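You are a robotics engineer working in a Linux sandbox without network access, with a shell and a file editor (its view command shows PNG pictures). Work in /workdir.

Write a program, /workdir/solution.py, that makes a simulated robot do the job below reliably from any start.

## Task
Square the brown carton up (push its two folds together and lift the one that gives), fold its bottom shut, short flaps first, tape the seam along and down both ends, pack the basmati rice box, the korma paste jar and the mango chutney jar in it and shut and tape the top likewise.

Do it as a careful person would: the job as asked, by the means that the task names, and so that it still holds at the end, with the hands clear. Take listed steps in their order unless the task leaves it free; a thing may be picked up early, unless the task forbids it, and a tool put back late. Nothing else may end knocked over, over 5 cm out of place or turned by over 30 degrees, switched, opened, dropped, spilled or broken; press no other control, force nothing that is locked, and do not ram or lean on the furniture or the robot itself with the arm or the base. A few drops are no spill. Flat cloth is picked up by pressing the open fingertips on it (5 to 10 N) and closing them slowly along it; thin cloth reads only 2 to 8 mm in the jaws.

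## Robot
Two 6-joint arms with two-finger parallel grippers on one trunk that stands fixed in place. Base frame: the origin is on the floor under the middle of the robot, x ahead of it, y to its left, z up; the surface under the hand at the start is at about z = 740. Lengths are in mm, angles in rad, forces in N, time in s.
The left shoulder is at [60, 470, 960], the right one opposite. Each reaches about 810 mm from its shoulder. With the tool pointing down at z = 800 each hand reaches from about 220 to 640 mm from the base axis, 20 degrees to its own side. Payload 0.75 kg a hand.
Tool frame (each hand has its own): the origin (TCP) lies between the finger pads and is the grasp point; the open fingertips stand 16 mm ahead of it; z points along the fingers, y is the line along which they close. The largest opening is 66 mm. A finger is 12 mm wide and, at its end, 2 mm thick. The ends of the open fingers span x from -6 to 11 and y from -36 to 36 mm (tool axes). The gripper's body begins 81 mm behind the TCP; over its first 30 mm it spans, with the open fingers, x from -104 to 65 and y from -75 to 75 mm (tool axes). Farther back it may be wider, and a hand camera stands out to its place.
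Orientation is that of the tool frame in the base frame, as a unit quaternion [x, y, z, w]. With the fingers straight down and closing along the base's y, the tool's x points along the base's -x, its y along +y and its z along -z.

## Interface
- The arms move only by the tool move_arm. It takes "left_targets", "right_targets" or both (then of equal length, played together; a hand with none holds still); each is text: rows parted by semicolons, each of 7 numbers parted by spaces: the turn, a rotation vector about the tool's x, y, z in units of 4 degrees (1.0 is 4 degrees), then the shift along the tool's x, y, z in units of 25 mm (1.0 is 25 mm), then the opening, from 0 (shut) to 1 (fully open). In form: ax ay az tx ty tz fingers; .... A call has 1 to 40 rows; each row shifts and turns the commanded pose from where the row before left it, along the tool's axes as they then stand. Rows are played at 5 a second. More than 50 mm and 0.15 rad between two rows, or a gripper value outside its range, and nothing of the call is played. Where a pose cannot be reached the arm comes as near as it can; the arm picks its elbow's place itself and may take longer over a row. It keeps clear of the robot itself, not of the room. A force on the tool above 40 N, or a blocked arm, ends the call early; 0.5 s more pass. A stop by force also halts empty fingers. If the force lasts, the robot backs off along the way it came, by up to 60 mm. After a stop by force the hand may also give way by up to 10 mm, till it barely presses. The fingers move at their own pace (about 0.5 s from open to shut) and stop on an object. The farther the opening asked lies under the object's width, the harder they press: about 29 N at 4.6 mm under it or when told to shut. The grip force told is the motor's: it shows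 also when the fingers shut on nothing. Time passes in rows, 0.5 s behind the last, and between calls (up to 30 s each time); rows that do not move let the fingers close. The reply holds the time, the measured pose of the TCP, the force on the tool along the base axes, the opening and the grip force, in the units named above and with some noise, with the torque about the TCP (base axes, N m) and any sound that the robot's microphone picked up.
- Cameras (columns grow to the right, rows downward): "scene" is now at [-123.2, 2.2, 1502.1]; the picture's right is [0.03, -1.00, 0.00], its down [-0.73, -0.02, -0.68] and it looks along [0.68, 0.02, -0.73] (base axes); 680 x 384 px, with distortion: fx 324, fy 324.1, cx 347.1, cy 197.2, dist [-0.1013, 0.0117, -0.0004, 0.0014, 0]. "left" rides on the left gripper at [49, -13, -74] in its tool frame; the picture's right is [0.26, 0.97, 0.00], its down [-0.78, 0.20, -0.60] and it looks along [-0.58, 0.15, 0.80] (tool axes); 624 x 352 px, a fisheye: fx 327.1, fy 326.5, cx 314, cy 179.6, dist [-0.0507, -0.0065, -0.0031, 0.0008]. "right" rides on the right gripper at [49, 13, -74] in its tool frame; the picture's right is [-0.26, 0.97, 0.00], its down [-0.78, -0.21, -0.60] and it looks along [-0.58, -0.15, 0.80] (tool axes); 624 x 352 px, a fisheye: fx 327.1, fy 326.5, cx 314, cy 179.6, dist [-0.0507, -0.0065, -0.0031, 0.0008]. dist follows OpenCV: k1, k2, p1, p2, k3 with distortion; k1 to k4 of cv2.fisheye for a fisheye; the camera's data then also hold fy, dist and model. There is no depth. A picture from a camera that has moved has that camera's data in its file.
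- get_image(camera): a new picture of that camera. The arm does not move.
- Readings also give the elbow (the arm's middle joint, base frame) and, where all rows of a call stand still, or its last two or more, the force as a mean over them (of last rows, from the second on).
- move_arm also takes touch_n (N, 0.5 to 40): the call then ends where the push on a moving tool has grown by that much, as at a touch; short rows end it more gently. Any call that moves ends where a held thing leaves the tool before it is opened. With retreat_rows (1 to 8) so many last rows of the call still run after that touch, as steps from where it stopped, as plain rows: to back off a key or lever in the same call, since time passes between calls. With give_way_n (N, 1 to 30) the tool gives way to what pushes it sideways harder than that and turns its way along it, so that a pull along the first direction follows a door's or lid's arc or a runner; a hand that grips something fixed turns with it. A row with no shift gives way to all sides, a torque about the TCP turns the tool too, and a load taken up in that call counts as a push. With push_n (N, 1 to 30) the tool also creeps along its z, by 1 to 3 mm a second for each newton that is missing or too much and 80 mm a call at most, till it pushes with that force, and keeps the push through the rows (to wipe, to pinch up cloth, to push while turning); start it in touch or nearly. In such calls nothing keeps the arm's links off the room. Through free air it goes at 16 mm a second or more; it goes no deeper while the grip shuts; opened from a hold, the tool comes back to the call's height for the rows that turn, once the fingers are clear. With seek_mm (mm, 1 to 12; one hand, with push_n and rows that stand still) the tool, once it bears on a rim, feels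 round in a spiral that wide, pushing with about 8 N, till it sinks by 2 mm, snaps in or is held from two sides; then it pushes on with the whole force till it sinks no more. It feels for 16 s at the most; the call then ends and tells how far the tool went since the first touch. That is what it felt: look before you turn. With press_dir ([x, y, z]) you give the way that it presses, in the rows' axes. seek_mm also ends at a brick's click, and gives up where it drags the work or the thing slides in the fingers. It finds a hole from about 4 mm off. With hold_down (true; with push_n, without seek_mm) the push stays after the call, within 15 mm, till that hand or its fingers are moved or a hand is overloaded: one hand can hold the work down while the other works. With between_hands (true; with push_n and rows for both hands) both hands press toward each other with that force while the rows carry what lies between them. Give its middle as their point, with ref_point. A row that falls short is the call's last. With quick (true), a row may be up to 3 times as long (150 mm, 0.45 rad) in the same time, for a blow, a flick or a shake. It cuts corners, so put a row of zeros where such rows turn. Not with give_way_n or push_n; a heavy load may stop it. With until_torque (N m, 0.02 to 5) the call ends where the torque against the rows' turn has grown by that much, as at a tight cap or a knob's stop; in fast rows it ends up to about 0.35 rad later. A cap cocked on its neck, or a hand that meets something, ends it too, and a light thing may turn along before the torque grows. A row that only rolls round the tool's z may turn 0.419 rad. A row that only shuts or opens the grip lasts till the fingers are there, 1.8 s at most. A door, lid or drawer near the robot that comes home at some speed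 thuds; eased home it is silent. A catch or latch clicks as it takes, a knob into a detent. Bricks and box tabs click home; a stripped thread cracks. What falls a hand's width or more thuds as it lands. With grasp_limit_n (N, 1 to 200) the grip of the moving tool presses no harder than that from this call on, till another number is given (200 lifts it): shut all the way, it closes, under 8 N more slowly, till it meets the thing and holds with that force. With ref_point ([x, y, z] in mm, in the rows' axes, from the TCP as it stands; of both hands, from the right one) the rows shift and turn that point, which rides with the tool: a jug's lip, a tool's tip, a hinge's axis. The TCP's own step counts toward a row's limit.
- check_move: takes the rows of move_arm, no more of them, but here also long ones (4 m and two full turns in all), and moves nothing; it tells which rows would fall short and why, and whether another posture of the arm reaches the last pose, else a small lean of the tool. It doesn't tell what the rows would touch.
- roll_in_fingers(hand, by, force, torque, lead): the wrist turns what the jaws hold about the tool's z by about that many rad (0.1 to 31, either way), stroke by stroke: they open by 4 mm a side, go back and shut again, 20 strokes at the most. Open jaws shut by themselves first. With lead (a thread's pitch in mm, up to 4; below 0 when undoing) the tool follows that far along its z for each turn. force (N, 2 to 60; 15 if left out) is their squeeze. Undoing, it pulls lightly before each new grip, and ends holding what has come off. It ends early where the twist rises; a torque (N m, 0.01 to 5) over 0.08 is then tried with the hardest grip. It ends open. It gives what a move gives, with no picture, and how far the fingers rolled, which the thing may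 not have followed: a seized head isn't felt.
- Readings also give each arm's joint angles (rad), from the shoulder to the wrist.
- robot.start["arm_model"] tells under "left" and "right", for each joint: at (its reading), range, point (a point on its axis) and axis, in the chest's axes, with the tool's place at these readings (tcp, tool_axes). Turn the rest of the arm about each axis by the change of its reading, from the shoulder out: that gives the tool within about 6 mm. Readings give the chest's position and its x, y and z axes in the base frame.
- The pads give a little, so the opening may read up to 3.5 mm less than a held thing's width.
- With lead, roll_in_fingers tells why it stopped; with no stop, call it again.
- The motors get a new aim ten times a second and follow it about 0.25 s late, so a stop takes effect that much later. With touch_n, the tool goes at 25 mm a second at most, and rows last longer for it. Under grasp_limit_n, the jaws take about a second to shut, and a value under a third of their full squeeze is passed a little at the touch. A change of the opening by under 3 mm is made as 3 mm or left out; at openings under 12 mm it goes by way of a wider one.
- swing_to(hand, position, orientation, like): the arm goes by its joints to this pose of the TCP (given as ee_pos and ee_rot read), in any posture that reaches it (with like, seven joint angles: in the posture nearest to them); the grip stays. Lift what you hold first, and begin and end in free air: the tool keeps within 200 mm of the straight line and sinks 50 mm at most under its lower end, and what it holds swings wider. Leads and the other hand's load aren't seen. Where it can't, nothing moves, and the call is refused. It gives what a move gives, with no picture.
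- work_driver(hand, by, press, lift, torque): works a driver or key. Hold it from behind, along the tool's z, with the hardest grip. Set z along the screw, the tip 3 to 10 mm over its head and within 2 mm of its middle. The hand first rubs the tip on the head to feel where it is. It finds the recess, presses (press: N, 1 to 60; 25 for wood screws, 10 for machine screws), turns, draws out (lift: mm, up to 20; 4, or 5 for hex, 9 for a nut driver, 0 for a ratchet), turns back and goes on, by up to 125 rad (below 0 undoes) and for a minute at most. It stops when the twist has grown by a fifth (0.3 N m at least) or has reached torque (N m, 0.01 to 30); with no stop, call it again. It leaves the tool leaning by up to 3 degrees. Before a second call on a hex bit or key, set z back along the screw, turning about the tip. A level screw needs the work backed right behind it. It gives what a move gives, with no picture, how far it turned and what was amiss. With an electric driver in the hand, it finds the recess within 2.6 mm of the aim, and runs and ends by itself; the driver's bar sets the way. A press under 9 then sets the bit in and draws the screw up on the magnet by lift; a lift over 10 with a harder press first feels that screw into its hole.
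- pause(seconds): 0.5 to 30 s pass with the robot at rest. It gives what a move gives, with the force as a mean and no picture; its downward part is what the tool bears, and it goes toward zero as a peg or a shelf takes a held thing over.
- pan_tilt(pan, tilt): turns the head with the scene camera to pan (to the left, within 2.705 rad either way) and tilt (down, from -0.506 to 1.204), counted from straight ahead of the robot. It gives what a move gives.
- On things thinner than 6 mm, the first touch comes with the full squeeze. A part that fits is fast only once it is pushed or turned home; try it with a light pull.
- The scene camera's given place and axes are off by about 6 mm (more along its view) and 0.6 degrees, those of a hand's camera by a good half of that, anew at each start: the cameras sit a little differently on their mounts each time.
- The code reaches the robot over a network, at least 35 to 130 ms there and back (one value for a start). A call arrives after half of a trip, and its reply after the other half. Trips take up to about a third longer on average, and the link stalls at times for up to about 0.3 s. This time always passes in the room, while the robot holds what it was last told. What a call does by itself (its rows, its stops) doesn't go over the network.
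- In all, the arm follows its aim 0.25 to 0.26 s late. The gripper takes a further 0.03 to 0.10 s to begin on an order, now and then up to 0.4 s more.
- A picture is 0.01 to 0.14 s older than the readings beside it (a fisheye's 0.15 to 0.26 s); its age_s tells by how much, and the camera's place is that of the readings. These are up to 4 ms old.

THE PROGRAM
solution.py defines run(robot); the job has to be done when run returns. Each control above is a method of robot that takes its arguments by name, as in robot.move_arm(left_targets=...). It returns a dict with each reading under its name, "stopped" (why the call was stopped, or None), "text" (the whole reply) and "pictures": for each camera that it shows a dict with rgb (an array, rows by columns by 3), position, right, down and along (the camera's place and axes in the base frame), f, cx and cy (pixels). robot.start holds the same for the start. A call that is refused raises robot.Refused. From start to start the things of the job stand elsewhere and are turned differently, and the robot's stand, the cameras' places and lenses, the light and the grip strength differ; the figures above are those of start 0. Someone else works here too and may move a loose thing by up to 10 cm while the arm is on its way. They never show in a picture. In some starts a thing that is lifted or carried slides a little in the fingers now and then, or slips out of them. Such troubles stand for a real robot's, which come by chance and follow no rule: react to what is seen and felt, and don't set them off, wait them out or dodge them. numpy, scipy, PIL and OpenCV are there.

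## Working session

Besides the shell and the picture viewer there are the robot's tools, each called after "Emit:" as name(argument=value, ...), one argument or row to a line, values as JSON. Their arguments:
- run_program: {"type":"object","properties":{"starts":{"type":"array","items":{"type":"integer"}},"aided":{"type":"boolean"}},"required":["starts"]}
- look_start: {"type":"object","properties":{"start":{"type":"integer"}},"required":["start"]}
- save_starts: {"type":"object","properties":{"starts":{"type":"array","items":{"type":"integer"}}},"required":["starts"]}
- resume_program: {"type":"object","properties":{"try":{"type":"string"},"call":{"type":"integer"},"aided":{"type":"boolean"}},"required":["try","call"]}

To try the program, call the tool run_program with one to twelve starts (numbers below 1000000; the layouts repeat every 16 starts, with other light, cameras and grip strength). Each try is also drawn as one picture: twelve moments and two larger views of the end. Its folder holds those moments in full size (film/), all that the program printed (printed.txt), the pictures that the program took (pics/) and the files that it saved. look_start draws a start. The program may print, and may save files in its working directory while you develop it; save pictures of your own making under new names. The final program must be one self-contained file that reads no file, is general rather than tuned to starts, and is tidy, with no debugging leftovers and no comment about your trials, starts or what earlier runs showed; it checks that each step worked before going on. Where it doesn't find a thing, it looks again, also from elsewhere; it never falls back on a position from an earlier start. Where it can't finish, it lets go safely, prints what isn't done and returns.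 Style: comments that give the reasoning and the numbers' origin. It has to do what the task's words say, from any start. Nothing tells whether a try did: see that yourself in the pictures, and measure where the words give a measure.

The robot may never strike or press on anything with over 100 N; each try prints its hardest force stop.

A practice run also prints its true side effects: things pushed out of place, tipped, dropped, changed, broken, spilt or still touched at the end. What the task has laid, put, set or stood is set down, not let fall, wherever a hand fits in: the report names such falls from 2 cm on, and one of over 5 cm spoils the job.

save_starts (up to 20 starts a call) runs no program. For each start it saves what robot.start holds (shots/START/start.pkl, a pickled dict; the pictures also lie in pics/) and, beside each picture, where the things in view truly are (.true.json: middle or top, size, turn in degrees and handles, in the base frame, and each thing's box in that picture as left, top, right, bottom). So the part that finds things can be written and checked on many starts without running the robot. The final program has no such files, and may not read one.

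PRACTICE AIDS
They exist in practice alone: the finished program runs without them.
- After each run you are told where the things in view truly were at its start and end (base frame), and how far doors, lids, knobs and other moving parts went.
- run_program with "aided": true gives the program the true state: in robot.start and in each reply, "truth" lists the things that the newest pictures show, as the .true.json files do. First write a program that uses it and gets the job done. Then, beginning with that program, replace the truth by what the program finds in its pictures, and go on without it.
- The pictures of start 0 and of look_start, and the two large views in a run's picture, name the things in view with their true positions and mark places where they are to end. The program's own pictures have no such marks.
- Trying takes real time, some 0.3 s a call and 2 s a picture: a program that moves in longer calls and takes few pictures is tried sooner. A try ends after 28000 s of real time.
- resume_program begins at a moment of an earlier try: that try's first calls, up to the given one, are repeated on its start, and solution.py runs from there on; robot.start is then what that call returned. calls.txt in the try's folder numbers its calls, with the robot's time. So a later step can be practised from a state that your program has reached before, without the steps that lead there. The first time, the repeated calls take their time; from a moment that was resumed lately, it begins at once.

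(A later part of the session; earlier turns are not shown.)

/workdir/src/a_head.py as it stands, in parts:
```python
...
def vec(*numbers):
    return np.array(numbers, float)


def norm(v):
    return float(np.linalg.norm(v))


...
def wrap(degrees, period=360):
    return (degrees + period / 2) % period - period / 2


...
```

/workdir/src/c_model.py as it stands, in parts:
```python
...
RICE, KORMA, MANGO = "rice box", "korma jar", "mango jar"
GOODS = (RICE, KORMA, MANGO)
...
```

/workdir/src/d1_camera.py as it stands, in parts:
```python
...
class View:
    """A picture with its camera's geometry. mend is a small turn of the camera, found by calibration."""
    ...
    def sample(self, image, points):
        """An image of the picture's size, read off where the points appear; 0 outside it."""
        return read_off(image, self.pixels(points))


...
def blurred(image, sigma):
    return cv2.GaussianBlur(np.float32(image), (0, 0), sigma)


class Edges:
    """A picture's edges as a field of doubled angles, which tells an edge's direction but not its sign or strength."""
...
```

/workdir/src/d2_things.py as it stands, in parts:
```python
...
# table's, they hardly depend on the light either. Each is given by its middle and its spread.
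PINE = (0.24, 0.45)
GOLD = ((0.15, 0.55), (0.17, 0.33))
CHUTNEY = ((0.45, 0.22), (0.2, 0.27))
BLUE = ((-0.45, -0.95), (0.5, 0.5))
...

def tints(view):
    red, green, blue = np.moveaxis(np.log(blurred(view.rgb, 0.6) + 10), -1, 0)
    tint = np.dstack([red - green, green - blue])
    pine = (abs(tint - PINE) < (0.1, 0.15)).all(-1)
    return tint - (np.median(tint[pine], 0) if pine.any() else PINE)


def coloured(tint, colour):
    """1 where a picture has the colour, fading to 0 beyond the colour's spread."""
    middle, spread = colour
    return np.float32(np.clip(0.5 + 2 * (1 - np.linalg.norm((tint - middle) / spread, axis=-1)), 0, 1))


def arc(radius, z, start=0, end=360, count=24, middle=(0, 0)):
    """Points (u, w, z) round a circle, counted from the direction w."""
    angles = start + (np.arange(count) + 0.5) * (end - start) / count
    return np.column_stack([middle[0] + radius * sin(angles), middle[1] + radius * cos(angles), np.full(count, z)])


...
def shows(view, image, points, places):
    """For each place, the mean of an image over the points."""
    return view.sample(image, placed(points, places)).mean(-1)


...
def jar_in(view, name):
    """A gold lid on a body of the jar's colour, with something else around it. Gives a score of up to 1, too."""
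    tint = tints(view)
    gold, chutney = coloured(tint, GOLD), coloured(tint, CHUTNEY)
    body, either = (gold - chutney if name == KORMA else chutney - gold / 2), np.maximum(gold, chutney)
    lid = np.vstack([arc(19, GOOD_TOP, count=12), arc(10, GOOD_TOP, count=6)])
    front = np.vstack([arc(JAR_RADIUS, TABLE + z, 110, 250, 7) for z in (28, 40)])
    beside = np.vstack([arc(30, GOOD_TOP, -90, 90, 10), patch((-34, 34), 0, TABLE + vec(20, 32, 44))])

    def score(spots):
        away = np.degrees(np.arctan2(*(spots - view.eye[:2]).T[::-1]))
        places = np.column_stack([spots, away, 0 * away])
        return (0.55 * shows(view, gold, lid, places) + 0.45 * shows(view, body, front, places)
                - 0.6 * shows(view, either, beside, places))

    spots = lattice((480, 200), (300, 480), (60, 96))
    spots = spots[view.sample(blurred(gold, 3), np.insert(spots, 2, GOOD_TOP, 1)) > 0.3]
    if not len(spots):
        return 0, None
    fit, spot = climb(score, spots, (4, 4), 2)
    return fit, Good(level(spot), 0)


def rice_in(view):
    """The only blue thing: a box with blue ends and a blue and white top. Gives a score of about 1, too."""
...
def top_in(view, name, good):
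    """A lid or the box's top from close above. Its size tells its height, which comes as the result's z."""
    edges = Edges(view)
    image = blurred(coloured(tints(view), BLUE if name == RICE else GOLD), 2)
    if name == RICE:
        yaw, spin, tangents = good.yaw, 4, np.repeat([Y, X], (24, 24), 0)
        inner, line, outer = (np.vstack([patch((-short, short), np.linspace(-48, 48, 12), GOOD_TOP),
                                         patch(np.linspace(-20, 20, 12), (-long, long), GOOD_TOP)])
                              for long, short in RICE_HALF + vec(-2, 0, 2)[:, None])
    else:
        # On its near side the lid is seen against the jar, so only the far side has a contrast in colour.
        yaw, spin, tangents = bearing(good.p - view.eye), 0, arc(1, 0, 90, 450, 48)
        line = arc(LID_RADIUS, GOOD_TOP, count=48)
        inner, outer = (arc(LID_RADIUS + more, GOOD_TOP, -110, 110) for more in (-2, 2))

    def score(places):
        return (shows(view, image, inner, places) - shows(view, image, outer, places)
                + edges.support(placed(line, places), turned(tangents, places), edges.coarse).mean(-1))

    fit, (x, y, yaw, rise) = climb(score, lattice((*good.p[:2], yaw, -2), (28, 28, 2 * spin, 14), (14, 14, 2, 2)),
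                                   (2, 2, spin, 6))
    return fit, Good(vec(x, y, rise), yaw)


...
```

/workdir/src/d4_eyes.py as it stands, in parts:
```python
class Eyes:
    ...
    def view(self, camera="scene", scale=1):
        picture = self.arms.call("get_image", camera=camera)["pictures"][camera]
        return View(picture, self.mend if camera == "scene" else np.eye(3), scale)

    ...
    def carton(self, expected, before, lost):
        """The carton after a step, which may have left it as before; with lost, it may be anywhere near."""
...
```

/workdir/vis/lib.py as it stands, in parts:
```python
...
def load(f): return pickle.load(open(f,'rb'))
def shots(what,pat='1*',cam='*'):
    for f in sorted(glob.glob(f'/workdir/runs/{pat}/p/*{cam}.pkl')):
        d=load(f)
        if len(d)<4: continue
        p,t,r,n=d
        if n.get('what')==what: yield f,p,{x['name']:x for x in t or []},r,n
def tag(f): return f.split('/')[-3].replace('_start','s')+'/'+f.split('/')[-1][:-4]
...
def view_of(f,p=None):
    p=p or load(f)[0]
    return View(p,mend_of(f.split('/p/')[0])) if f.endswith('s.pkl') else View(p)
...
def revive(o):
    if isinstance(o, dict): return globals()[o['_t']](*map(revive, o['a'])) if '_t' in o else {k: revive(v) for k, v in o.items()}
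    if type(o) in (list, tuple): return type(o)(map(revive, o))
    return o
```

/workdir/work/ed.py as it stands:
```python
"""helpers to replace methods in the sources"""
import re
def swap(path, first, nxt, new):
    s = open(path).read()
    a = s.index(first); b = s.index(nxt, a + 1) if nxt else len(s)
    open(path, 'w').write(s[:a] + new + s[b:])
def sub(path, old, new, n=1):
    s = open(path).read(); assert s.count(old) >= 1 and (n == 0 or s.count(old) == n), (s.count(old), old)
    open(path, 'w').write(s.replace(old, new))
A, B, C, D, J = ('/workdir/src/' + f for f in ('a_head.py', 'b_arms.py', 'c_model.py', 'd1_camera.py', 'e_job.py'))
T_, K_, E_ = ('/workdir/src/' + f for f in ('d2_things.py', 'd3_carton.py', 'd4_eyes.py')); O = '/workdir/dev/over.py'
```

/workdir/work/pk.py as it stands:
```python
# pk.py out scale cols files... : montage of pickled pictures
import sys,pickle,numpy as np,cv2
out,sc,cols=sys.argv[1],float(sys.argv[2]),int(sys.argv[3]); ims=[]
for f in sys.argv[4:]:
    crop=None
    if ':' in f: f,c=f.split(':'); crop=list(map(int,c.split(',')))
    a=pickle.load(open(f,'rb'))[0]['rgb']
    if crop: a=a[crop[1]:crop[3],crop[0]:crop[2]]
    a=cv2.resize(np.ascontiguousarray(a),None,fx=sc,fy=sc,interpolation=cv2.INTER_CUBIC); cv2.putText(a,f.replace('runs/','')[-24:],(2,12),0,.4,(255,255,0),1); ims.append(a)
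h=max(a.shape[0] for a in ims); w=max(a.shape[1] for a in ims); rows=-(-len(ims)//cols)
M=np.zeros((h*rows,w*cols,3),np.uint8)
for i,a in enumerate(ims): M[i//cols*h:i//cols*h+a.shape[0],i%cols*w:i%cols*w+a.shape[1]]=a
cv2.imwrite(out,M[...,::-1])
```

```bash
cd /workdir && cat > st <<'E'
#!/bin/bash
# st [run] : steps and failures of each start
n=${1:-$(ls /workdir/runs | sort | tail -1 | cut -c1-3)}
for d in $(ls -d /workdir/runs/${n}_* | sort -V); do echo "## $(basename $d) $(grep '^== ' $d/log.txt | awk '{printf "%s ", substr($2,1,1)~/[0-9]/ ? $2 ":" $3 : $2}' | sed 's/fold_//g; s/_bottom//g; s/make_room/room/g; s/tidy_gun/g/g; s/note_tape/ok/g')"; grep "thud\|^!!\|EYE-OFF\|LOW$2" $d/log.txt | sed 's/stopped in //; s/the force on the tool passed its limit at//; s/ (the readings are.*::/ ::/; s/; the commanded pose is now the measured one//; s/play:[0-9]* < glide:[0-9]* < //; s/\(carton[a-z_]*\) .*err \(.*\) true.*EYE-OFF/\1 EYE-OFF \2/' | awk '/LOW/{if(l++>1)next} /EYE-OFF/{if(e++>2)next} 1' | cut -c1-${W:-150}; done
E
cat sl; W=170 ./sl 45 1 1 127; W=170 ./sl 44 2 3 127 | head -40; python3 work/pk.py work/a.png 1 2 runs/127_start45/p/018l.pkl runs/127_start45/p/014s.pkl runs/127_start44/p/046s.pkl runs/127_start44/p/072s.pkl runs/127_start44/p/074l.pkl runs/127_start44/p/080l.pkl
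```

```text
#!/bin/bash
# sl start step [laststep] [run]: log of these steps
n=${4:-$(ls /workdir/runs | sort | tail -1 | cut -c1-3)}
awk -v a=$2 -v b=${3:-$2} '/^== [0-9]/{f=($2>=a&&$2<=b)} f' /workdir/runs/${n}_start$1/log.txt | grep -v '^  File\|^Trace\|^ *$\|^    [a-z]' | sed 's/\[ \+/[/g; s/  \+/ /g; s/ lw=90//; s/ t0//; s/ w0.0//g' | cut -c1-${W:-165}
== 1 make_room @12 t=16 real 16
 [15] room 0.0s: 
 [16] l [398 151 979] e[-3 3 -8] F[-7 5 -2] w66.0 | (445,-55) -0 lw=2
 [17] l [401 149 841] e[0 1 -4] F[1 -1 2] w66.0 | (445,-55) -0 lw=2
make_room: the mango jar is not under the hand
!! [18] the mango jar is not under the hand :: good_under_hand:955 < pick:1171 < make_room:1246
 [20] l [401 148 1020] e[0 0 -20] F[1 -2 -6] w66.0 | (445,-55) 0 lw=2
 [21] r [302 -470 1056] e[2 0 -4] F[7 0 2] | (445,-55) 0 lw=2
 [22] l [301 469 1056] e[-100 321 16] F[6 0 3] w66.0 | 
 [23] r [302 -470 1056] e[2 0 -4] F[8 -1 2] | 
-- @23
 carton score 602.61
 [24] carton 1.1s: lying [441.4 -60.6] psi -0.5 sh 2 flaps [0 0 0 0 0 0 0 0] | err [-5.7 -3.7] -0.5 true sh 2 [0 0 0 0 0 0 0 0] tilt 0
 rice box score 1.03
 korma jar score 0.74
 mango jar score 0.76
 [25] goods 0.3s: r [521.5 255.5 0. ] -13 err [-2.5 -3.5] 0 z 773 tilt 0 | k [336. 207. 0.] 0 err [2. -2.] 0 z 773 tilt 0 | m [401. 148. 0.] 0 err [-10. -1.] 0 z 773 tilt
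== 2 make_room @34 t=50 real 44
 [37] room 0.0s: 
 [38] l [456 4 974] e[-4 1 -12] F[-12 13 -4] w65.9 | (445,-205) 0 lw=2
 [39] l [457 4 834] e[-3 1 -11] F[-10 10 2] w65.9 | (445,-205) -0 lw=2
 [40] good_under_hand 0.1s: m [459.5 -1.5 -0.1] -38 err [4.5 -1.5] 0 z 773 tilt 0
 [41] l [457 3 834] e[-3 3 -11] F[-13 15 0] w65.9 | (445,-205) -0 lw=2
 [42] l [459 1 814] e[-2 1 -5] F[2 -2 4] w65.9 | (445,-205) -0 lw=2
 [43] l [458 2 801] e[-3 2 -6] F[-2 2 3] w65.9 | (445,-205) -0 lw=2
 [44] l [457 1 800] e[-4 1 -7] F[-5 5 4] w47.7 | (445,-205) -0 lw=2
 >>[45] stopped in row 7 (left hand): the held thing left the tool; the commanded pose is now the measured one
 [45] l [456 5 860] e[-4 5 -54] F[-7 9 -1] | (445,-205) 0 lw=2
make_room: stopped in row 7 (left hand): the held thing left the tool; the commanded pose is now the measured one
!! [45] stopped in row 7 (left hand): the held thing left the tool; the commanded pose is now the measured one :: play:275 < glide:289 < put:1194 < make_room:1258
 [47] l [457 6 1024] e[1 2 -16] F[6 -8 -2] | (445,-205) 0 lw=2
 [48] r [302 -470 1056] e[2 0 -4] F[0 0 1] | (445,-205) 0 lw=2
 [49] l [302 469 1056] e[-154 464 16] F[8 0 2] | 
 [50] r [302 -470 1056] e[2 0 -4] F[5 0 1] | 
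-- @50
 carton score 526.83
 [51] carton 1.6s: lying [441.4 -208.6] psi -0.1 sh 2 flaps [0 0 0 0 0 0 0 0] | err [-3.6 -3.6] -0.1 true sh 2 [0 0 0 0 0 0 0 0] tilt 0
 rice box score 0.88
 korma jar score 0.85
 mango jar score 0.70
 [52] goods 0.3s: r [301.8 257.8 0. ] 88 err [1.8 8.8] 0 z 773 tilt 0 | k [510. 165. 0.] 0 err [5. 5.] 0 z 773 tilt 0 | m [465. 7. 0.] 0 err [6. 1.] 0 z 773 tilt 0
== 3 make_room @50 t=73 real 64
 [53] room 0.0s: 
 [54] l [459 10 977] e[-4 0 -10] F[-4 3 1] w66.0 | (445,-205) 0 lw=2
 [55] l [460 12 836] e[-3 3 -9] F[-10 10 3] w66.0 | (445,-205) -0 lw=2
 [56] good_under_hand 0.1s: m [463.6 4.6 -0.5] -38 err [4.6 -1.4] 0 z 773 tilt 0
 [57] l [462 10 835] e[-3 5 -10] F[-12 15 0] w66.0 | (445,-205) -0 lw=2
 [58] l [464 7 812] e[-1 2 -5] F[3 -3 3] w66.0 | (445,-205) -0 lw=2
 [59] l [464 7 800] e[-1 2 -5] F[0 0 3] w66.0 | (445,-205) -0 lw=2
 [60] l [463 5 800] e[-2 1 -5] F[5 -5 7] w47.6 | (445,-205) -0 lw=2
 [61] l [460 9 882] e[-5 5 -33] F[12 -13 -5] w43.6 | (445,-205) 0 lw=2
 [62] l [299 396 910] e[-1 0 -5] F[8 -2 -3] w43.6 | (445,-205) 0 
 [63] l [299 396 875] e[-1 0 0] F[1 0 2] w43.5 | (445,-205) 0 
 [64] l [299 396 830] e[-1 0 0] F[1 0 4] w43.5 | (445,-205) 0 
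 [65] l [298 396 809] e[-2 0 0] F[2 0 3] w43.5 | (445,-205) 0 
 [66] l [298 397 805] e[-2 1 0] F[1 -1 4] w43.5 | (445,-205) 0 
 [67] l [299 395 804] e[-1 -1 3] F[-2 0 16] w43.5 | (445,-205) 0 
```

View /workdir/work/a.png

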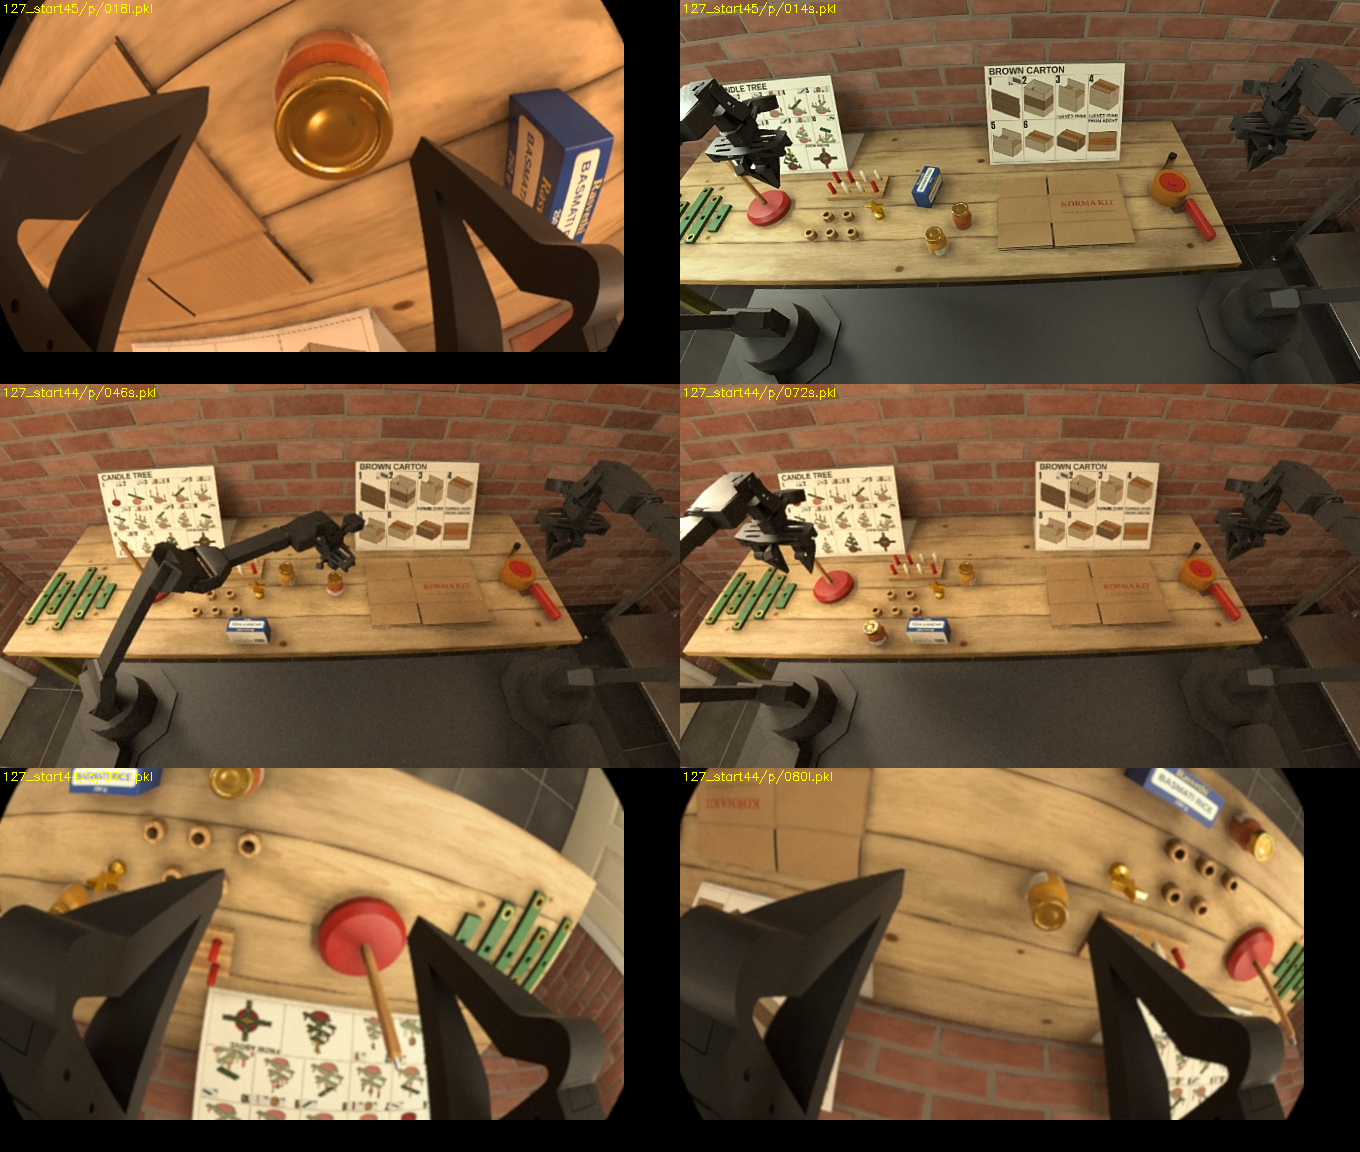

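```bash
cd /workdir && cat src/d3_carton.py; cat > vis/tint.py <<'E'
exec(open('/workdir/vis/lib.py').read())
np.set_printoptions(precision=2)
def raw(view):
    red, green, blue = np.moveaxis(np.log(blurred(view.rgb, 0.6) + 10), -1, 0)
    return np.dstack([red - green, green - blue]),red
for run in sorted(glob.glob('/workdir/runs/12[7]_*')+glob.glob('/workdir/runs/111_*')):
    out=[]
    for cam in 'slr':
        A=[]
        for f in sorted(glob.glob(f'{run}/p/*{cam}.pkl'))[::(6 if cam=='s' else 1)][:12]:
            v=View(load(f)[0]); t,r=raw(v)
            pine = (abs(t - PINE) < (0.1, 0.15)).all(-1)
            a=np.median(t[pine],0) if pine.any() else PINE
            b=np.median(t[r>np.percentile(r,70)],0)
            A.append([*a,*b])
        if A: out.append(f'{cam} {np.median(A,0)[:2]} {np.median(A,0)[2:]}±{np.ptp(A,axis=0)[2:]/2}')
    print(run[-7:],*out)
E
python3 vis/tint.py
```

```text
def panels(carton):
    """Corners of the four walls and the eight flaps, in the carton's frame as (u, w, z). Each starts with its hinge."""
    to_back, to_top, height = {LYING: (Z, Y, CARD + HALF_SHORT * sin(carton.shear)),
                               BOTTOM_UP: (Y, -Z, FLAP + HALF_WALL), ON_SIDE: (-Z, -Y, HALF_SHORT + CARD),
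                               UPRIGHT: (-Y, Z, HALF_WALL + CARD / 2)}[carton.stance]
    across = to_back * sin(carton.shear) - X * cos(carton.shear)
    to_left = X * sin(carton.shear) + to_back * cos(carton.shear)
    middle = (TABLE + height) * Z - (carton.stance == LYING) * HALF_SHORT * cos(carton.shear) * X
    sides = [(s * HALF_LONG * X, s * to_left, HALF_SHORT * across, HALF_WALL - SHORT_DROP) for s in (1, -1)]
    sides += [(s * HALF_SHORT * across, s * to_back, HALF_LONG * X, HALF_WALL) for s in (-1, 1)]

    def panel(start, half, length):
        return [start - half, start + half, start + half + length, start - half + length]

    walls = [panel(middle + at + CARD * out - HALF_WALL * to_top, half + CARD * unit(half) * sin(carton.shear),
                   2 * HALF_WALL * to_top) for at, out, half, _ in sides]
    flaps = [panel(middle + at + CARD * (1 - abs(sin(angle)) / 2) * out + end * hinge * to_top, half,
                   FLAP * (end * to_top * cos(angle) - out * sin(angle)))
             for (at, out, half, hinge), end, angle in zip(sides * 2, [-1] * 4 + [1] * 4, carton.flaps)]
    return np.array(walls + flaps)


def outline(carton, eye, step=12):
    """Points on the carton's edges that the eye sees, in its frame, with their tangents and weights."""
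    quads = panels(carton)
    lines = [(wall[i], wall[(i + 1) % 4], 1) for wall in quads[:2] for i in (1, 3)]
    for k, (flap, angle) in enumerate(zip(quads[4:], carton.flaps)):
        # A crease that is hardly bent hardly shows, and tape hides the edges of a shut long flap.
        lines.append((*quads[k % 4].reshape(2, 2, 3)[k // 4], np.clip(abs(angle) / 25, 0.1, 1)))
        if k % 4 < 2 or angle < 88:
            lines += [(flap[i], flap[(i + 1) % 4], 1) for i in (1, 2, 3)]
    rows = []
    for a, b, weight in lines:
        count = round(norm(b - a) / step)
        t = (np.arange(count)[:, None] + 0.5) / count
        rows.append(np.hstack([a + t * (b - a), np.tile([*unit(b - a), weight], (count, 1))]))
    rows = np.vstack(rows)
    # A point is hidden if its line of sight passes through a panel, which is tested in the panel's own axes.
    own = np.stack([quads[:, 1] - quads[:, 0], quads[:, 3] - quads[:, 0]], 1)
    sizes = np.linalg.norm(own, axis=-1)
    own = own / sizes[..., None]
    own = np.concatenate([own, np.cross(own[:, :1], own[:, 1:])], 1)
    start = np.einsum("kij,nkj->nki", own, rows[:, None, :3] - quads[:, 0])
    sight = carton.frame.local(eye) - rows[:, :3]
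    sight = np.einsum("kij,nj->nki", own, sight / np.linalg.norm(sight, axis=1, keepdims=True))
    way = -start[..., 2] / (sight[..., 2] + 1e-9)
    hit = (start + way[..., None] * sight)[..., :2]
    rows = rows[~((way > 4) & (hit > 2).all(-1) & (hit < sizes - 2).all(-1)).any(1)]
    return rows[:, :3], rows[:, 3:6], rows[:, 6]


def match(edges, carton, places, field, step=12):
    """How well the carton fits the picture at each of some places."""
    points, tangents, weights = outline(carton, edges.view.eye, step)
    return edges.support(placed(points, places), turned(tangents, places), field) @ weights * step


def around(frame, mm, degrees, counts):
    return lattice((*frame.c[:2], frame.psi, 0), (mm, mm, degrees, 0), (counts[0], *counts, 0))


def refined(edges, carton, shears):
    """The best fit near a rough one, by ever finer grids; gives its score, too."""
    for mm, field in ((10, edges.coarse), (5, edges.fine), (2.5, edges.fine), (1.2, edges.fine)):
        options = []
        for shear in {np.clip(carton.shear + mm * k, *shears) for k in (-0.4, -0.2, 0, 0.2, 0.4)}:
            places = around(carton.frame, mm, 0.35 * mm, (2, 2))
            scores = match(edges, carton._replace(shear=shear), places, field)
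            options.append((scores.max(), shear, places[scores.argmax()]))
        score, shear, (x, y, psi, _) = max(options, key=lambda option: option[0])
        carton = carton._replace(frame=Frame((x, y), psi), shear=shear)
    return score, carton


def fit_flaps(edges, carton, ranges):
    """Turns each flap within its range to where the picture fits best; a flap that doesn't show stays as expected."""
    place = around(carton.frame, 0, 0, (0, 0))
    for k, (least, most) in ranges.items():
        angles = np.arange(least, most + 1, 4)
        options = [carton._replace(flaps=(*carton.flaps[:k], angle, *carton.flaps[k + 1:])) for angle in angles]
        scores = [match(edges, option, place, edges.fine, 8)[0] for option in options]
        carton = options[np.argmax(scores - np.minimum(abs(angles - carton.flaps[k]) / 2, 20))]
    return carton


def search(edges, guess, mm, degrees, shears):
    """The best fit within so many mm and degrees of the guess, its shear within a range; gives its score, too."""
    places = around(guess.frame, mm, degrees, (int(np.ceil(mm / 9)), int(np.ceil(degrees / 4))))
    found = []
    for shear in np.linspace(*shears, 1 + int(np.ptp(shears) / 5)):
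        scores = match(edges, guess._replace(shear=shear), places, edges.coarse, 20)
        found += [(scores[i], shear, places[i]) for i in np.argsort(-scores)[:20]]
    starts = []
    for _, shear, (x, y, psi, _) in sorted(found, key=lambda option: -option[0]):
        frame = Frame((x, y), psi)
        if len(starts) < 4 and not any(frame.near(other.frame, 15, 6) and abs(shear - other.shear) < 8 for other in starts):
            starts.append(guess._replace(frame=frame, shear=shear))
    return max((refined(edges, start, shears) for start in starts), key=lambda option: option[0])


def located(edges, guess, mm, degrees):
    """The carton near the guess, or within so many mm and degrees of it if it clearly fits better there."""
    if max(guess.flaps[:2]) > 50:
        shears = 90, 90
    elif guess.shear < 5:
        shears = 2, 2
    else:
        shears = max(2, guess.shear - 20), guess.shear + 20
    score, carton = search(edges, guess, 27, 8, shears)
    if mm:
        _, far = search(edges, guess, mm, degrees, shears if degrees > 30 else (carton.shear,) * 2)
        far_score, far = refined(edges, far, shears)
        if far_score > 1.1 * score + 15:
            return far_score, far
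    return score, carton


def offset_in(view, carton):
    """How far from its known place a hand's camera sees the carton."""
    edges, known = Edges(view), (*carton.frame.c[:2], carton.frame.psi, 0)
    _, place = climb(lambda places: match(edges, carton, places, edges.coarse, 6),
                     lattice(known, (28, 28, 0, 12), (7, 7, 0, 2)), (3, 3, 2, 4), 2)
    return (place - known)[[0, 1, 3]]


def tape_down(view, carton, end):
    """How far the tape runs down an end wall (1: left, -1: right), as a strip more vivid than the card beside it."""
    w, depth = np.meshgrid(np.arange(-60, 61, 2), np.arange(14, 70, 2))
    wall = carton.frame.at(end * (HALF_LONG + CARD), w[..., None], HINGE[carton.stance] - depth[..., None])
    vivid = view.sample(tints(view), wall).sum(-1)
    taped = (vivid > np.percentile(vivid, 30, axis=1, keepdims=True) + 0.13).sum(1) >= 15
    return 12 + 2 * int(np.cumprod(taped).sum()) if taped[0] else 0


def tape_along(view, carton):
    """The share of the seam that has tape on both its sides."""
    u, w = np.meshgrid(np.linspace(-100, 100, 41), (-4, 4), indexing="ij")
    seam = carton.frame.at(u[..., None], w[..., None], HINGE[carton.stance] + 2)
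    return (view.sample(coloured(tints(view), ORANGE), seam).min(-1) > 0.4).mean()
start32 s [0.26 0.42] [0.2  0.32]±[0.03 0.02] l [0.24 0.41] [0.22 0.4 ]±[0.02 0.02] r [0.26 0.42] [0.25 0.41]±[0. 0.]
start33 s [0.25 0.4 ] [0.23 0.35]±[0.01 0.04] l [0.2  0.38] [0.19 0.38]±[0.01 0.01] r [0.24 0.42] [0.23 0.42]±[0.03 0.04]
start34 s [0.29 0.39] [0.26 0.29]±[0.02 0.01] l [0.29 0.44] [0.27 0.44]±[0.01 0.01]
start35 s [0.29 0.43] [0.26 0.38]±[0.01 0.03] l [0.23 0.45] [0.22 0.44]±[0. 0.] r [0.25 0.43] [0.24 0.43]±[0.01 0.02]
start36 s [0.28 0.43] [0.27 0.41]±[0.01 0.02] l [0.27 0.46] [0.26 0.47]±[0.   0.01]
start37 s [0.28 0.44] [0.26 0.44]±[0.   0.02] l [0.26 0.42] [0.24 0.42]±[0.   0.01]
start38 s [0.29 0.37] [0.27 0.3 ]±[0.02 0.04] l [0.27 0.44] [0.24 0.43]±[0.02 0.02] r [0.29 0.45] [0.28 0.45]±[0.01 0.01]
start39 s [0.26 0.41] [0.25 0.37]±[0.02 0.04] l [0.25 0.4 ] [0.24 0.4 ]±[0.   0.01] r [0.3  0.47] [0.29 0.47]±[0.01 0.01]
start40 s [0.27 0.42] [0.23 0.36]±[0.01 0.03] l [0.27 0.42] [0.26 0.42]±[0.01 0.01] r [0.26 0.42] [0.25 0.41]±[0.01 0.01]
start41 s [0.29 0.42] [0.29 0.4 ]±[0.01 0.03] l [0.27 0.45] [0.27 0.46]±[0.02 0.02] r [0.29 0.46] [0.29 0.47]±[0.01 0.01]
start42 s [0.24 0.4 ] [0.2  0.35]±[0.01 0.02] l [0.29 0.43] [0.28 0.45]±[0.04 0.04] r [0.3  0.46] [0.29 0.47]±[0.01 0.01]
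start43 s [0.31 0.42] [0.24 0.34]±[0.06 0.01] l [0.24 0.44] [0.13 0.42]±[0.04 0.02] r [0.28 0.44] [0.22 0.43]±[0.09 0.01]
start44 s [0.27 0.43] [0.26 0.4 ]±[0.01 0.02] l [0.24 0.44] [0.22 0.42]±[0.03 0.05]
start45 s [0.19 0.42] [0.15 0.35]±[0.   0.02] l [0.31 0.33] [0.38 0.53]±[0. 0.]
start46 s [0.29 0.4 ] [0.27 0.36]±[0.01 0.02] l [0.27 0.41] [0.25 0.4 ]±[0.03 0.03] r [0.3  0.43] [0.31 0.43]±[0.01 0.01]
start47 s [0.27 0.44] [0.23 0.4 ]±[0.01 0.02] l [0.26 0.44] [0.24 0.43]±[0.03 0.03] r [0.28 0.45] [0.27 0.45]±[0. 0.]
start50 s [0.28 0.43] [0.24 0.35]±[0.02 0.02] l [0.26 0.44] [0.24 0.43]±[0.02 0.01] r [0.25 0.43] [0.24 0.42]±[0.01 0.01]
start53 s [0.26 0.42] [0.24 0.37]±[0.01 0.02] l [0.28 0.45] [0.27 0.46]±[0.   0.01]
start54 s [0.3  0.43] [0.29 0.39]±[0.02 0.04] l [0.24 0.44] [0.23 0.44]±[0.01 0.01] r [0.31 0.47] [0.3  0.45]±[0.01 0.01]
start55 s [0.29 0.43] [0.27 0.38]±[0.02 0.03] l [0.24 0.39] [0.22 0.39]±[0.01 0.01] r [0.3  0.45] [0.29 0.45]±[0.01 0.  ]
```

```bash
cd /workdir && cat > work/e1.py <<'E'
exec(open('/workdir/work/ed.py').read())
swap(T_,'def tints(view):','def coloured','''def tints(view):
    """Each pixel's colour against the table's, which is the commonest one in the picture's brighter part."""
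    red, green, blue = np.moveaxis(np.log(blurred(view.rgb, 0.6) + 10), -1, 0)
    tint = np.dstack([red - green, green - blue])
    near = bright = tint[red >= np.percentile(red, 60)]
    for _ in range(3):
        misses = (abs(bright - np.median(near, 0)) / (0.1, 0.15)).max(-1)
        near = bright[misses <= max(1, misses.min())]
    return tint - np.median(near, 0)


''')
sub(T_,'PINE = (0.24, 0.45)\n','')
E
python3 work/e1.py; cat > vis/tint.py <<'E'
exec(open('/workdir/vis/lib.py').read())
np.set_printoptions(precision=2)
PINE=(0.24,0.45)
def raw(view):
    red, green, blue = np.moveaxis(np.log(blurred(view.rgb, 0.6) + 10), -1, 0)
    return np.dstack([red - green, green - blue]),red
for run in sorted(glob.glob('/workdir/runs/12[7]_*')+glob.glob('/workdir/runs/111_*')):
    out=[]
    for cam in 'slr':
        A=[]
        for f in sorted(glob.glob(f'{run}/p/*{cam}.pkl'))[::(6 if cam=='s' else 1)][:16]:
            v=View(load(f)[0]); t,r=raw(v)
            pine = (abs(t - PINE) < (0.1, 0.15)).all(-1)
            a=np.median(t[pine],0) if pine.any() else PINE
            A.append((t-tints(v))[0,0]-a)
        if A: out.append(f'{cam} {np.min(A,0)} {np.max(A,0)}')
    print(run[-7:],*out)
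E
python3 vis/tint.py; python3 work/pk.py work/a.png 8 2 runs/127_start44/p/072s.pkl:170,225,230,270 runs/127_start44/p/072s.pkl:255,165,315,215
```

```text
start32 s [-0.01 -0.02] [-0. -0.] l [-0.01 -0.01] [-0.    0.02] r [-0.01  0.  ] [-0.01  0.  ]
start33 s [-0.01 -0.02] [-0. -0.] l [-0.01 -0.  ] [-0.  0.] r [-0.02 -0.  ] [-0.01  0.01]
start34 s [-0.01 -0.04] [ 0.   -0.01] l [-0.01  0.  ] [0.   0.01]
start35 s [-0.  0.] [0.   0.01] l [-0.    0.01] [-0.    0.01] r [-0.01 -0.  ] [-0.01  0.01]
start36 s [0.   0.01] [0.   0.01] l [-0.    0.01] [0.   0.02]
start37 s [0.01 0.05] [0.02 0.06] l [-0.01 -0.  ] [-0.    0.02]
start38 s [-0.01 -0.02] [-0.   -0.01] l [-0.    0.01] [-0.    0.02] r [-0.01  0.  ] [-0.    0.02]
start39 s [-0.01 -0.03] [0. 0.] l [-0.01  0.  ] [-0.    0.01] r [-0.    0.01] [-0.    0.02]
start40 s [-0.01 -0.01] [-0. -0.] l [-0.01 -0.  ] [0.   0.02] r [-0.01 -0.  ] [-0.01  0.  ]
start41 s [0.01 0.03] [0.02 0.05] l [-0.  0.] [0.01 0.03] r [-0.    0.01] [-0.    0.02]
start42 s [-0.02 -0.03] [-0.   -0.01] l [-0.01 -0.01] [0.   0.02] r [-0.01  0.01] [-0.    0.02]
start43 s [0.02 0.03] [0.04 0.06] l [-0.03 -0.  ] [-0.01  0.  ] r [-0.06 -0.01] [0.02 0.02]
start44 s [0.   0.03] [0.   0.03] l [-0.01 -0.01] [-0.    0.01]
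start45 s [-0.03 -0.03] [-0.03 -0.02] l [0.07 0.2 ] [0.08 0.2 ]
start46 s [-0.   -0.01] [0.01 0.  ] l [-0.01 -0.01] [0.   0.01] r [-0.    0.01] [-0.    0.01]
start47 s [-0.01  0.  ] [0.   0.01] l [-0.01 -0.  ] [0.   0.02] r [-0.01  0.  ] [-0.01  0.01]
start50 s [-0.01 -0.01] [-0.    0.01] l [-0.01 -0.  ] [-0.    0.03] r [-0.02 -0.  ] [-0.01  0.01]
start53 s [-0.01  0.02] [-0.    0.04] l [-0.    0.01] [0.   0.02]
start54 s [ 0.01 -0.01] [0.02 0.02] l [-0.    0.01] [0.   0.02] r [-0.  0.] [0.   0.01]
start55 s [ 0.   -0.02] [0.01 0.02] l [-0.01 -0.01] [-0.01  0.  ] r [-0.    0.01] [-0.    0.01]
```

View /workdir/work/a.png

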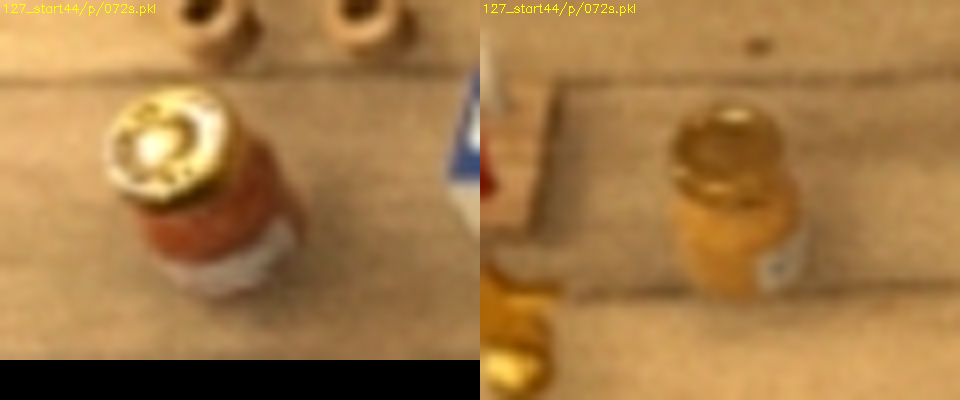

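```bash
cd /workdir && cat > work/e1.py <<'E'
exec(open('/workdir/work/ed.py').read())
sub(T_,'''def arc(radius''','''def lid_coloured(view, tint):
    """A lid is gold, or where it mirrors a lamp, nearly white and much brighter than what is around it."""
    green = view.rgb[..., 1]
    return np.maximum(coloured(tint, GOLD), np.clip((green - np.maximum(205, 1.25 * blurred(green, 20))) / 15, 0, 1))


def arc(radius''')
sub(T_,'''    gold, chutney = coloured(tint, GOLD), coloured(tint, CHUTNEY)
''','''    gold, chutney, shiny = coloured(tint, GOLD), coloured(tint, CHUTNEY), lid_coloured(view, tint)
''')
sub(T_,'0.55 * shows(view, gold, lid, places)','0.55 * shows(view, shiny, lid, places)')
sub(T_,'view.sample(blurred(gold, 3)','view.sample(blurred(shiny, 3)')
sub(T_,'''    edges = Edges(view)
    image = blurred(coloured(tints(view), BLUE if name == RICE else GOLD), 2)''','''    edges, tint = Edges(view), tints(view)
    image = blurred(coloured(tint, BLUE) if name == RICE else lid_coloured(view, tint), 2)''')
E
python3 work/e1.py; cat > vis/t3.py <<'E'
exec(open('/workdir/vis/lib.py').read())
np.set_printoptions(precision=2)
TN={RICE: 'basmati rice box', KORMA: 'korma paste jar', MANGO: 'mango chutney jar'}
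R={}; seen=set(); pat=sys.argv[1] if sys.argv[1:] else '1*'
def new(f,nm,t):
    key=(f.split('/')[-3].split('_')[1],f[-5],nm,round(t['centre'][0]/5),round(t['centre'][1]/5))
    return key not in seen and not seen.add(key)
for f,p,T,r,n in shots('goods',pat,'s'):
    for nm in GOODS:
        t=T.get(TN[nm])
        if not t or t['centre'][2]>776 or nm not in n.get('args',[GOODS])[0] or not new(f,nm,t): continue
        v=view_of(f,p); sc,g=rice_in(v) if nm==RICE else jar_in(v,nm)
        if g is None: print(tag(f),nm,'none'); continue
        e=(*(g.p-t['centre'])[:2],wrap(g.yaw-t['yaw'],180)*(nm==RICE)); R.setdefault(nm,[]).append((sc,*e))
        if norm(e[:2])>14 or abs(e[2])>7 or sc<.58: print(tag(f),nm,round(sc,2),vec(*e),t['tilt'])
for f,p,T,r,n in shots('good',pat,'l'):
    if 'args' not in n: continue
    nm,g0=revive(n['args']); t=T.get(TN[nm])
    if not t or not new(f,nm,t): continue
    sc,g=top_in(View(p),nm,g0); e=(*(g.p-t['centre'])[:2],wrap(g.yaw-t['yaw'],180)*(nm==RICE)); off=norm((g0.p-t['centre'])[:2])
    if off<25: R.setdefault(nm+' hand',[]).append((sc,*e))
    if norm(e[:2])>14 or abs(e[2])>7 or sc<(.65 if nm==RICE else .9): print(tag(f),nm,round(sc,2),vec(*e),'guess off',round(off))
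for k,a in R.items(): print(k,len(a),*np.percentile(a,(0,5,50,95,100),axis=0).T[:3])
E
python3 vis/t3.py
```

```text
109s15/029s mango jar 0.6 [316. 192.  -0.] 0
110s20/268s mango jar 0.67 [142. 258.  -0.] 0
127s41/014s rice box 0.97 [10.5   9.75 -0.55] 0
127s41/056s rice box 0.84 [ 8.25 13.5   1.11] 0
127s41/330s rice box 0.86 [ 8.75 14.25  0.69] 0
127s44/072s mango jar 0.63 [319.   9.  -0.] 0
127s50/070s mango jar 0.58 [ 5. -3.  0.] 0
111s37/055l rice box 0.4 [-31.38  -4.25  -2.  ] guess off 58
127s55/289l rice box 0.34 [  2.   -84.38  -6.  ] guess off 78
rice box 97 [0.76 0.81 0.92 1.06 1.1 ] [-8.75 -5.15  1.    7.45 10.5 ] [-5.75 -3.5   1.75  7.45 14.25]
korma jar 92 [0.6  0.66 0.78 0.87 0.91] [-12.  -8.   2.   7.  10.] [-9.   -4.45  0.    4.    9.  ]
mango jar 81 [0.58 0.63 0.73 0.83 0.85] [-12.  -9.   4.   9. 319.] [-10.  -4.   0.   8. 258.]
korma jar hand 23 [1.24 1.28 1.36 1.46 1.47] [-4.38 -2.75  1.75  8.37  8.88] [-10.25  -9.75  -0.38   6.85   8.  ]
mango jar hand 21 [1.28 1.28 1.41 1.48 1.49] [-4.38 -3.75  1.25  9.25 11.5 ] [-10.12  -8.88   1.     6.62   6.62]
rice box hand 30 [0.67 0.7  0.87 1.04 1.07] [-6.38 -3.62  0.81  9.27 11.25] [-12.25  -8.03   0.12   4.94   5.38]
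```

```bash
cd /workdir && W=200 ./sl 53 7 8 127 | tail -32;  W=200 ./sl 53 12 12 127 | head -24
```

```text
 [136] r [399 -328 764] e[-2 -18 -4] F[-9 -12 10] w12.2 | (421,-57) -3 t1 lw=2
 [137] l [424 58 751] e[20 19 0] F[1 11 16] | r [400 -329 763] e[7 -25 -5] F[4 -14 8] w11.6 | (422,-58) -3 t1 lw=2
 [138] l [426 58 751] e[29 26 -2] F[6 9 13] | r [397 -326 786] e[7 -34 -12] F[4 -18 -6] w11.2 | (423,-58) -3 t1 lw=11
 [139] l [426 58 751] e[21 19 -4] F[0 9 6] | r [398 -302 845] e[5 -27 -10] F[-5 -15 1] w12.2 | (423,-57) -3 t1 lw=36
 [140] carton_by_hands 0.5s: lying [418.1 -60.9] psi -3.8 sh 40 flaps [0 0 0 0 0 0 0 0] | err [-3.5 -5. ] -0.7 true sh 36 [0 0 0 0 0 0 0 0] tilt 0
 [141] l [424 60 748] e[5 6 -4] F[3 0 4] | r [403 -174 911] e[-2 -5 -6] F[-8 -6 0] w12.9 | (421,-58) -4 t1 lw=95
 [142] l [426 58 751] e[1 0 0] F[-4 5 10] | r [400 -289 867] e[-1 0 -3] F[2 0 4] w12.9 | (423,-59) -3 lw=44
 [143] l [418 101 751] e[-10 -3 -15] F[7 -9 -6] | r [397 -337 872] e[-2 1 -9] F[8 1 -4] w12.9 | (423,-59) -3 lw=37
 [144] l [349 179 930] e[-1 -2 -10] F[9 -6 -2] | r [297 -377 937] e[1 1 -3] F[8 1 -2] w12.9 | (423,-59) -3 lw=37
 [145] l [299 468 1051] e[-51 287 111] F[1 -1 -7] | 
 [146] r [299 -469 1052] e[2 -91 112] F[1 2 -5] w12.9 | 
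-- @146
 carton score 790.36
 [147] carton 1.2s: lying [419.3 -61.6] psi -3.1 sh 40 flaps [0 0 0 0 0 0 0 0] | err [-1.9 -3.9] -0.2 true sh 37 [0 0 0 0 0 0 0 0] tilt 0
== 8 stand_up @146 t=233 real 217
 [148] r [281 -171 981] e[1 -1 -3] F[0 2 4] w66.0 | (423,-59) -3 lw=37
 [149] r [281 -171 872] e[0 -1 -2] F[0 1 4] w66.0 | (423,-59) -3 lw=37
 [150] carton_by_hands 0.9s: lying [419.3 -61.6] psi -3.5 sh 40 flaps [0 0 0 0 0 0 0 0] | err [-2.5 -3.8] -0.6 true sh 37 [0 0 0 0 0 0 0 0] tilt 0
 [151] r [311 -171 847] e[-2 0 -2] F[-1 1 3] w66.0 | (423,-59) -3 lw=37
 [152] r [314 -175 856] e[-1 -3 -11] F[1 4 -7] w33.0 | (424,-60) -3 t1 lw=37
 [153] r [323 -174 883] e[-2 -2 -11] F[2 2 -5] w20.1 | (430,-61) -2 t7 lw=39
 [154] r [335 -176 906] e[-2 -3 -13] F[1 1 -5] w10.2 | (435,-70) 1 lw=32
 [155] r [344 -176 920] e[-4 -3 -13] F[0 2 -6] | (435,-70) 1 lw=32
stand_up: the bottom flap is not in the jaws
!! [155] the bottom flap is not in the jaws :: stand_up:1423
 [157] l [299 469 1052] e[-1 -1 -8] F[1 0 -7] | (435,-70) 1 lw=32
 [158] r [347 -174 1027] e[-1 -1 -13] F[1 0 -6] | (435,-70) 1 lw=32
 [159] l [299 469 1052] e[-1 -1 -8] F[1 0 -6] | 
 [160] r [299 -470 1052] e[-49 -297 12] F[1 1 -6] | 
-- @160
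 carton score 742.08
 [161] carton 19.8s: lying [429.6 -72.4] psi 1.1 sh 37 flaps [0 0 0 0 0 0 0 0] | err [-2.2 -5.8] -0.2 true sh 32 [0 0 0 0 0 0 0 0] tilt 0
== 12 stand_up @209 t=390 real 419
 [211] r [329 -144 949] e[-2 -2 -3] F[0 -1 4] w66.0 | (450,9) 8 lw=24
 [212] r [330 -143 842] e[0 -1 0] F[0 2 3] w66.0 | (450,9) 8 lw=24
 [213] carton_by_hands 0.9s: lying [447.5 8.4] psi 7.6 sh 26 flaps [0 0 0 0 0 0 0 0] | err [0. -2.] 0.0 true sh 24 [0 0 1 0 -1 0 1 0] tilt 0
 [214] r [359 -141 814] e[-3 -3 -4] F[-2 -3 4] w66.0 | (449,9) 8 lw=24
 [215] r [363 -142 824] e[-2 -4 -13] F[4 5 -7] w32.6 | (449,8) 8 lw=25
 [216] r [371 -140 850] e[-1 -3 -13] F[4 8 -6] w20.1 | (457,4) 12 t1 lw=36
 [217] r [381 -139 874] e[-2 -4 -14] F[4 6 -6] w9.9 | (461,4) 12 t7 lw=37
 [218] r [390 -139 891] e[-2 -4 -14] F[3 2 -6] w3.1 | (464,4) 14 t10 bbf=-4 ftf=2 lw=37
 [219] r [384 -119 1021] e[-1 -1 -8] F[-10 -9 -8] w2.4 | (341,-84) 3 t6 lw=42
 [220] r [386 -119 1006] e[1 -1 -3] F[5 5 9] w2.4 | (337,-79) 3 bbf=2 lw=38
 [221] r [388 -119 1005] e[3 -1 1] F[8 6 14] w2.4 | (338,-79) 3 bbf=2 lw=38
 [222] r [388 -119 1005] e[3 -2 5] F[6 5 17] w2.4 | (338,-79) 3 bbf=2 lw=38
 [223] r [389 -119 1005] e[4 -2 9] F[5 4 18] w2.4 | (338,-79) 3 t1 bbf=2 lw=38
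 [224] r [388 -120 1005] e[4 -2 13] F[4 4 20] w2.4 | (338,-79) 3 t1 bbf=2 lw=38
 [225] r [390 -120 1005] e[5 -2 17] F[6 3 25] w2.4 | (339,-79) 3 t1 bbf=2 lw=38
 [226] r [388 -120 985] e[-1 0 -4] F[2 2 3] w29.2 | (337,-79) 3 lw=38
 [227] r [316 -200 1032] e[1 0 -8] F[7 7 4] w29.2 | (337,-79) 3 lw=38
 [228] r [302 -469 1056] e[-12 -270 16] F[7 0 2] w29.2 | 
-- @228
 carton score 989.64
 [229] carton 2.0s: bottom up [339.2 -80.8] psi 3.1 sh 38 flaps [0 0 0 0 0 0 0 0] | err [-0.9 2.3] -0.3 true sh 38 [0 0 1 1 -1 0 2 0] tilt 0
```

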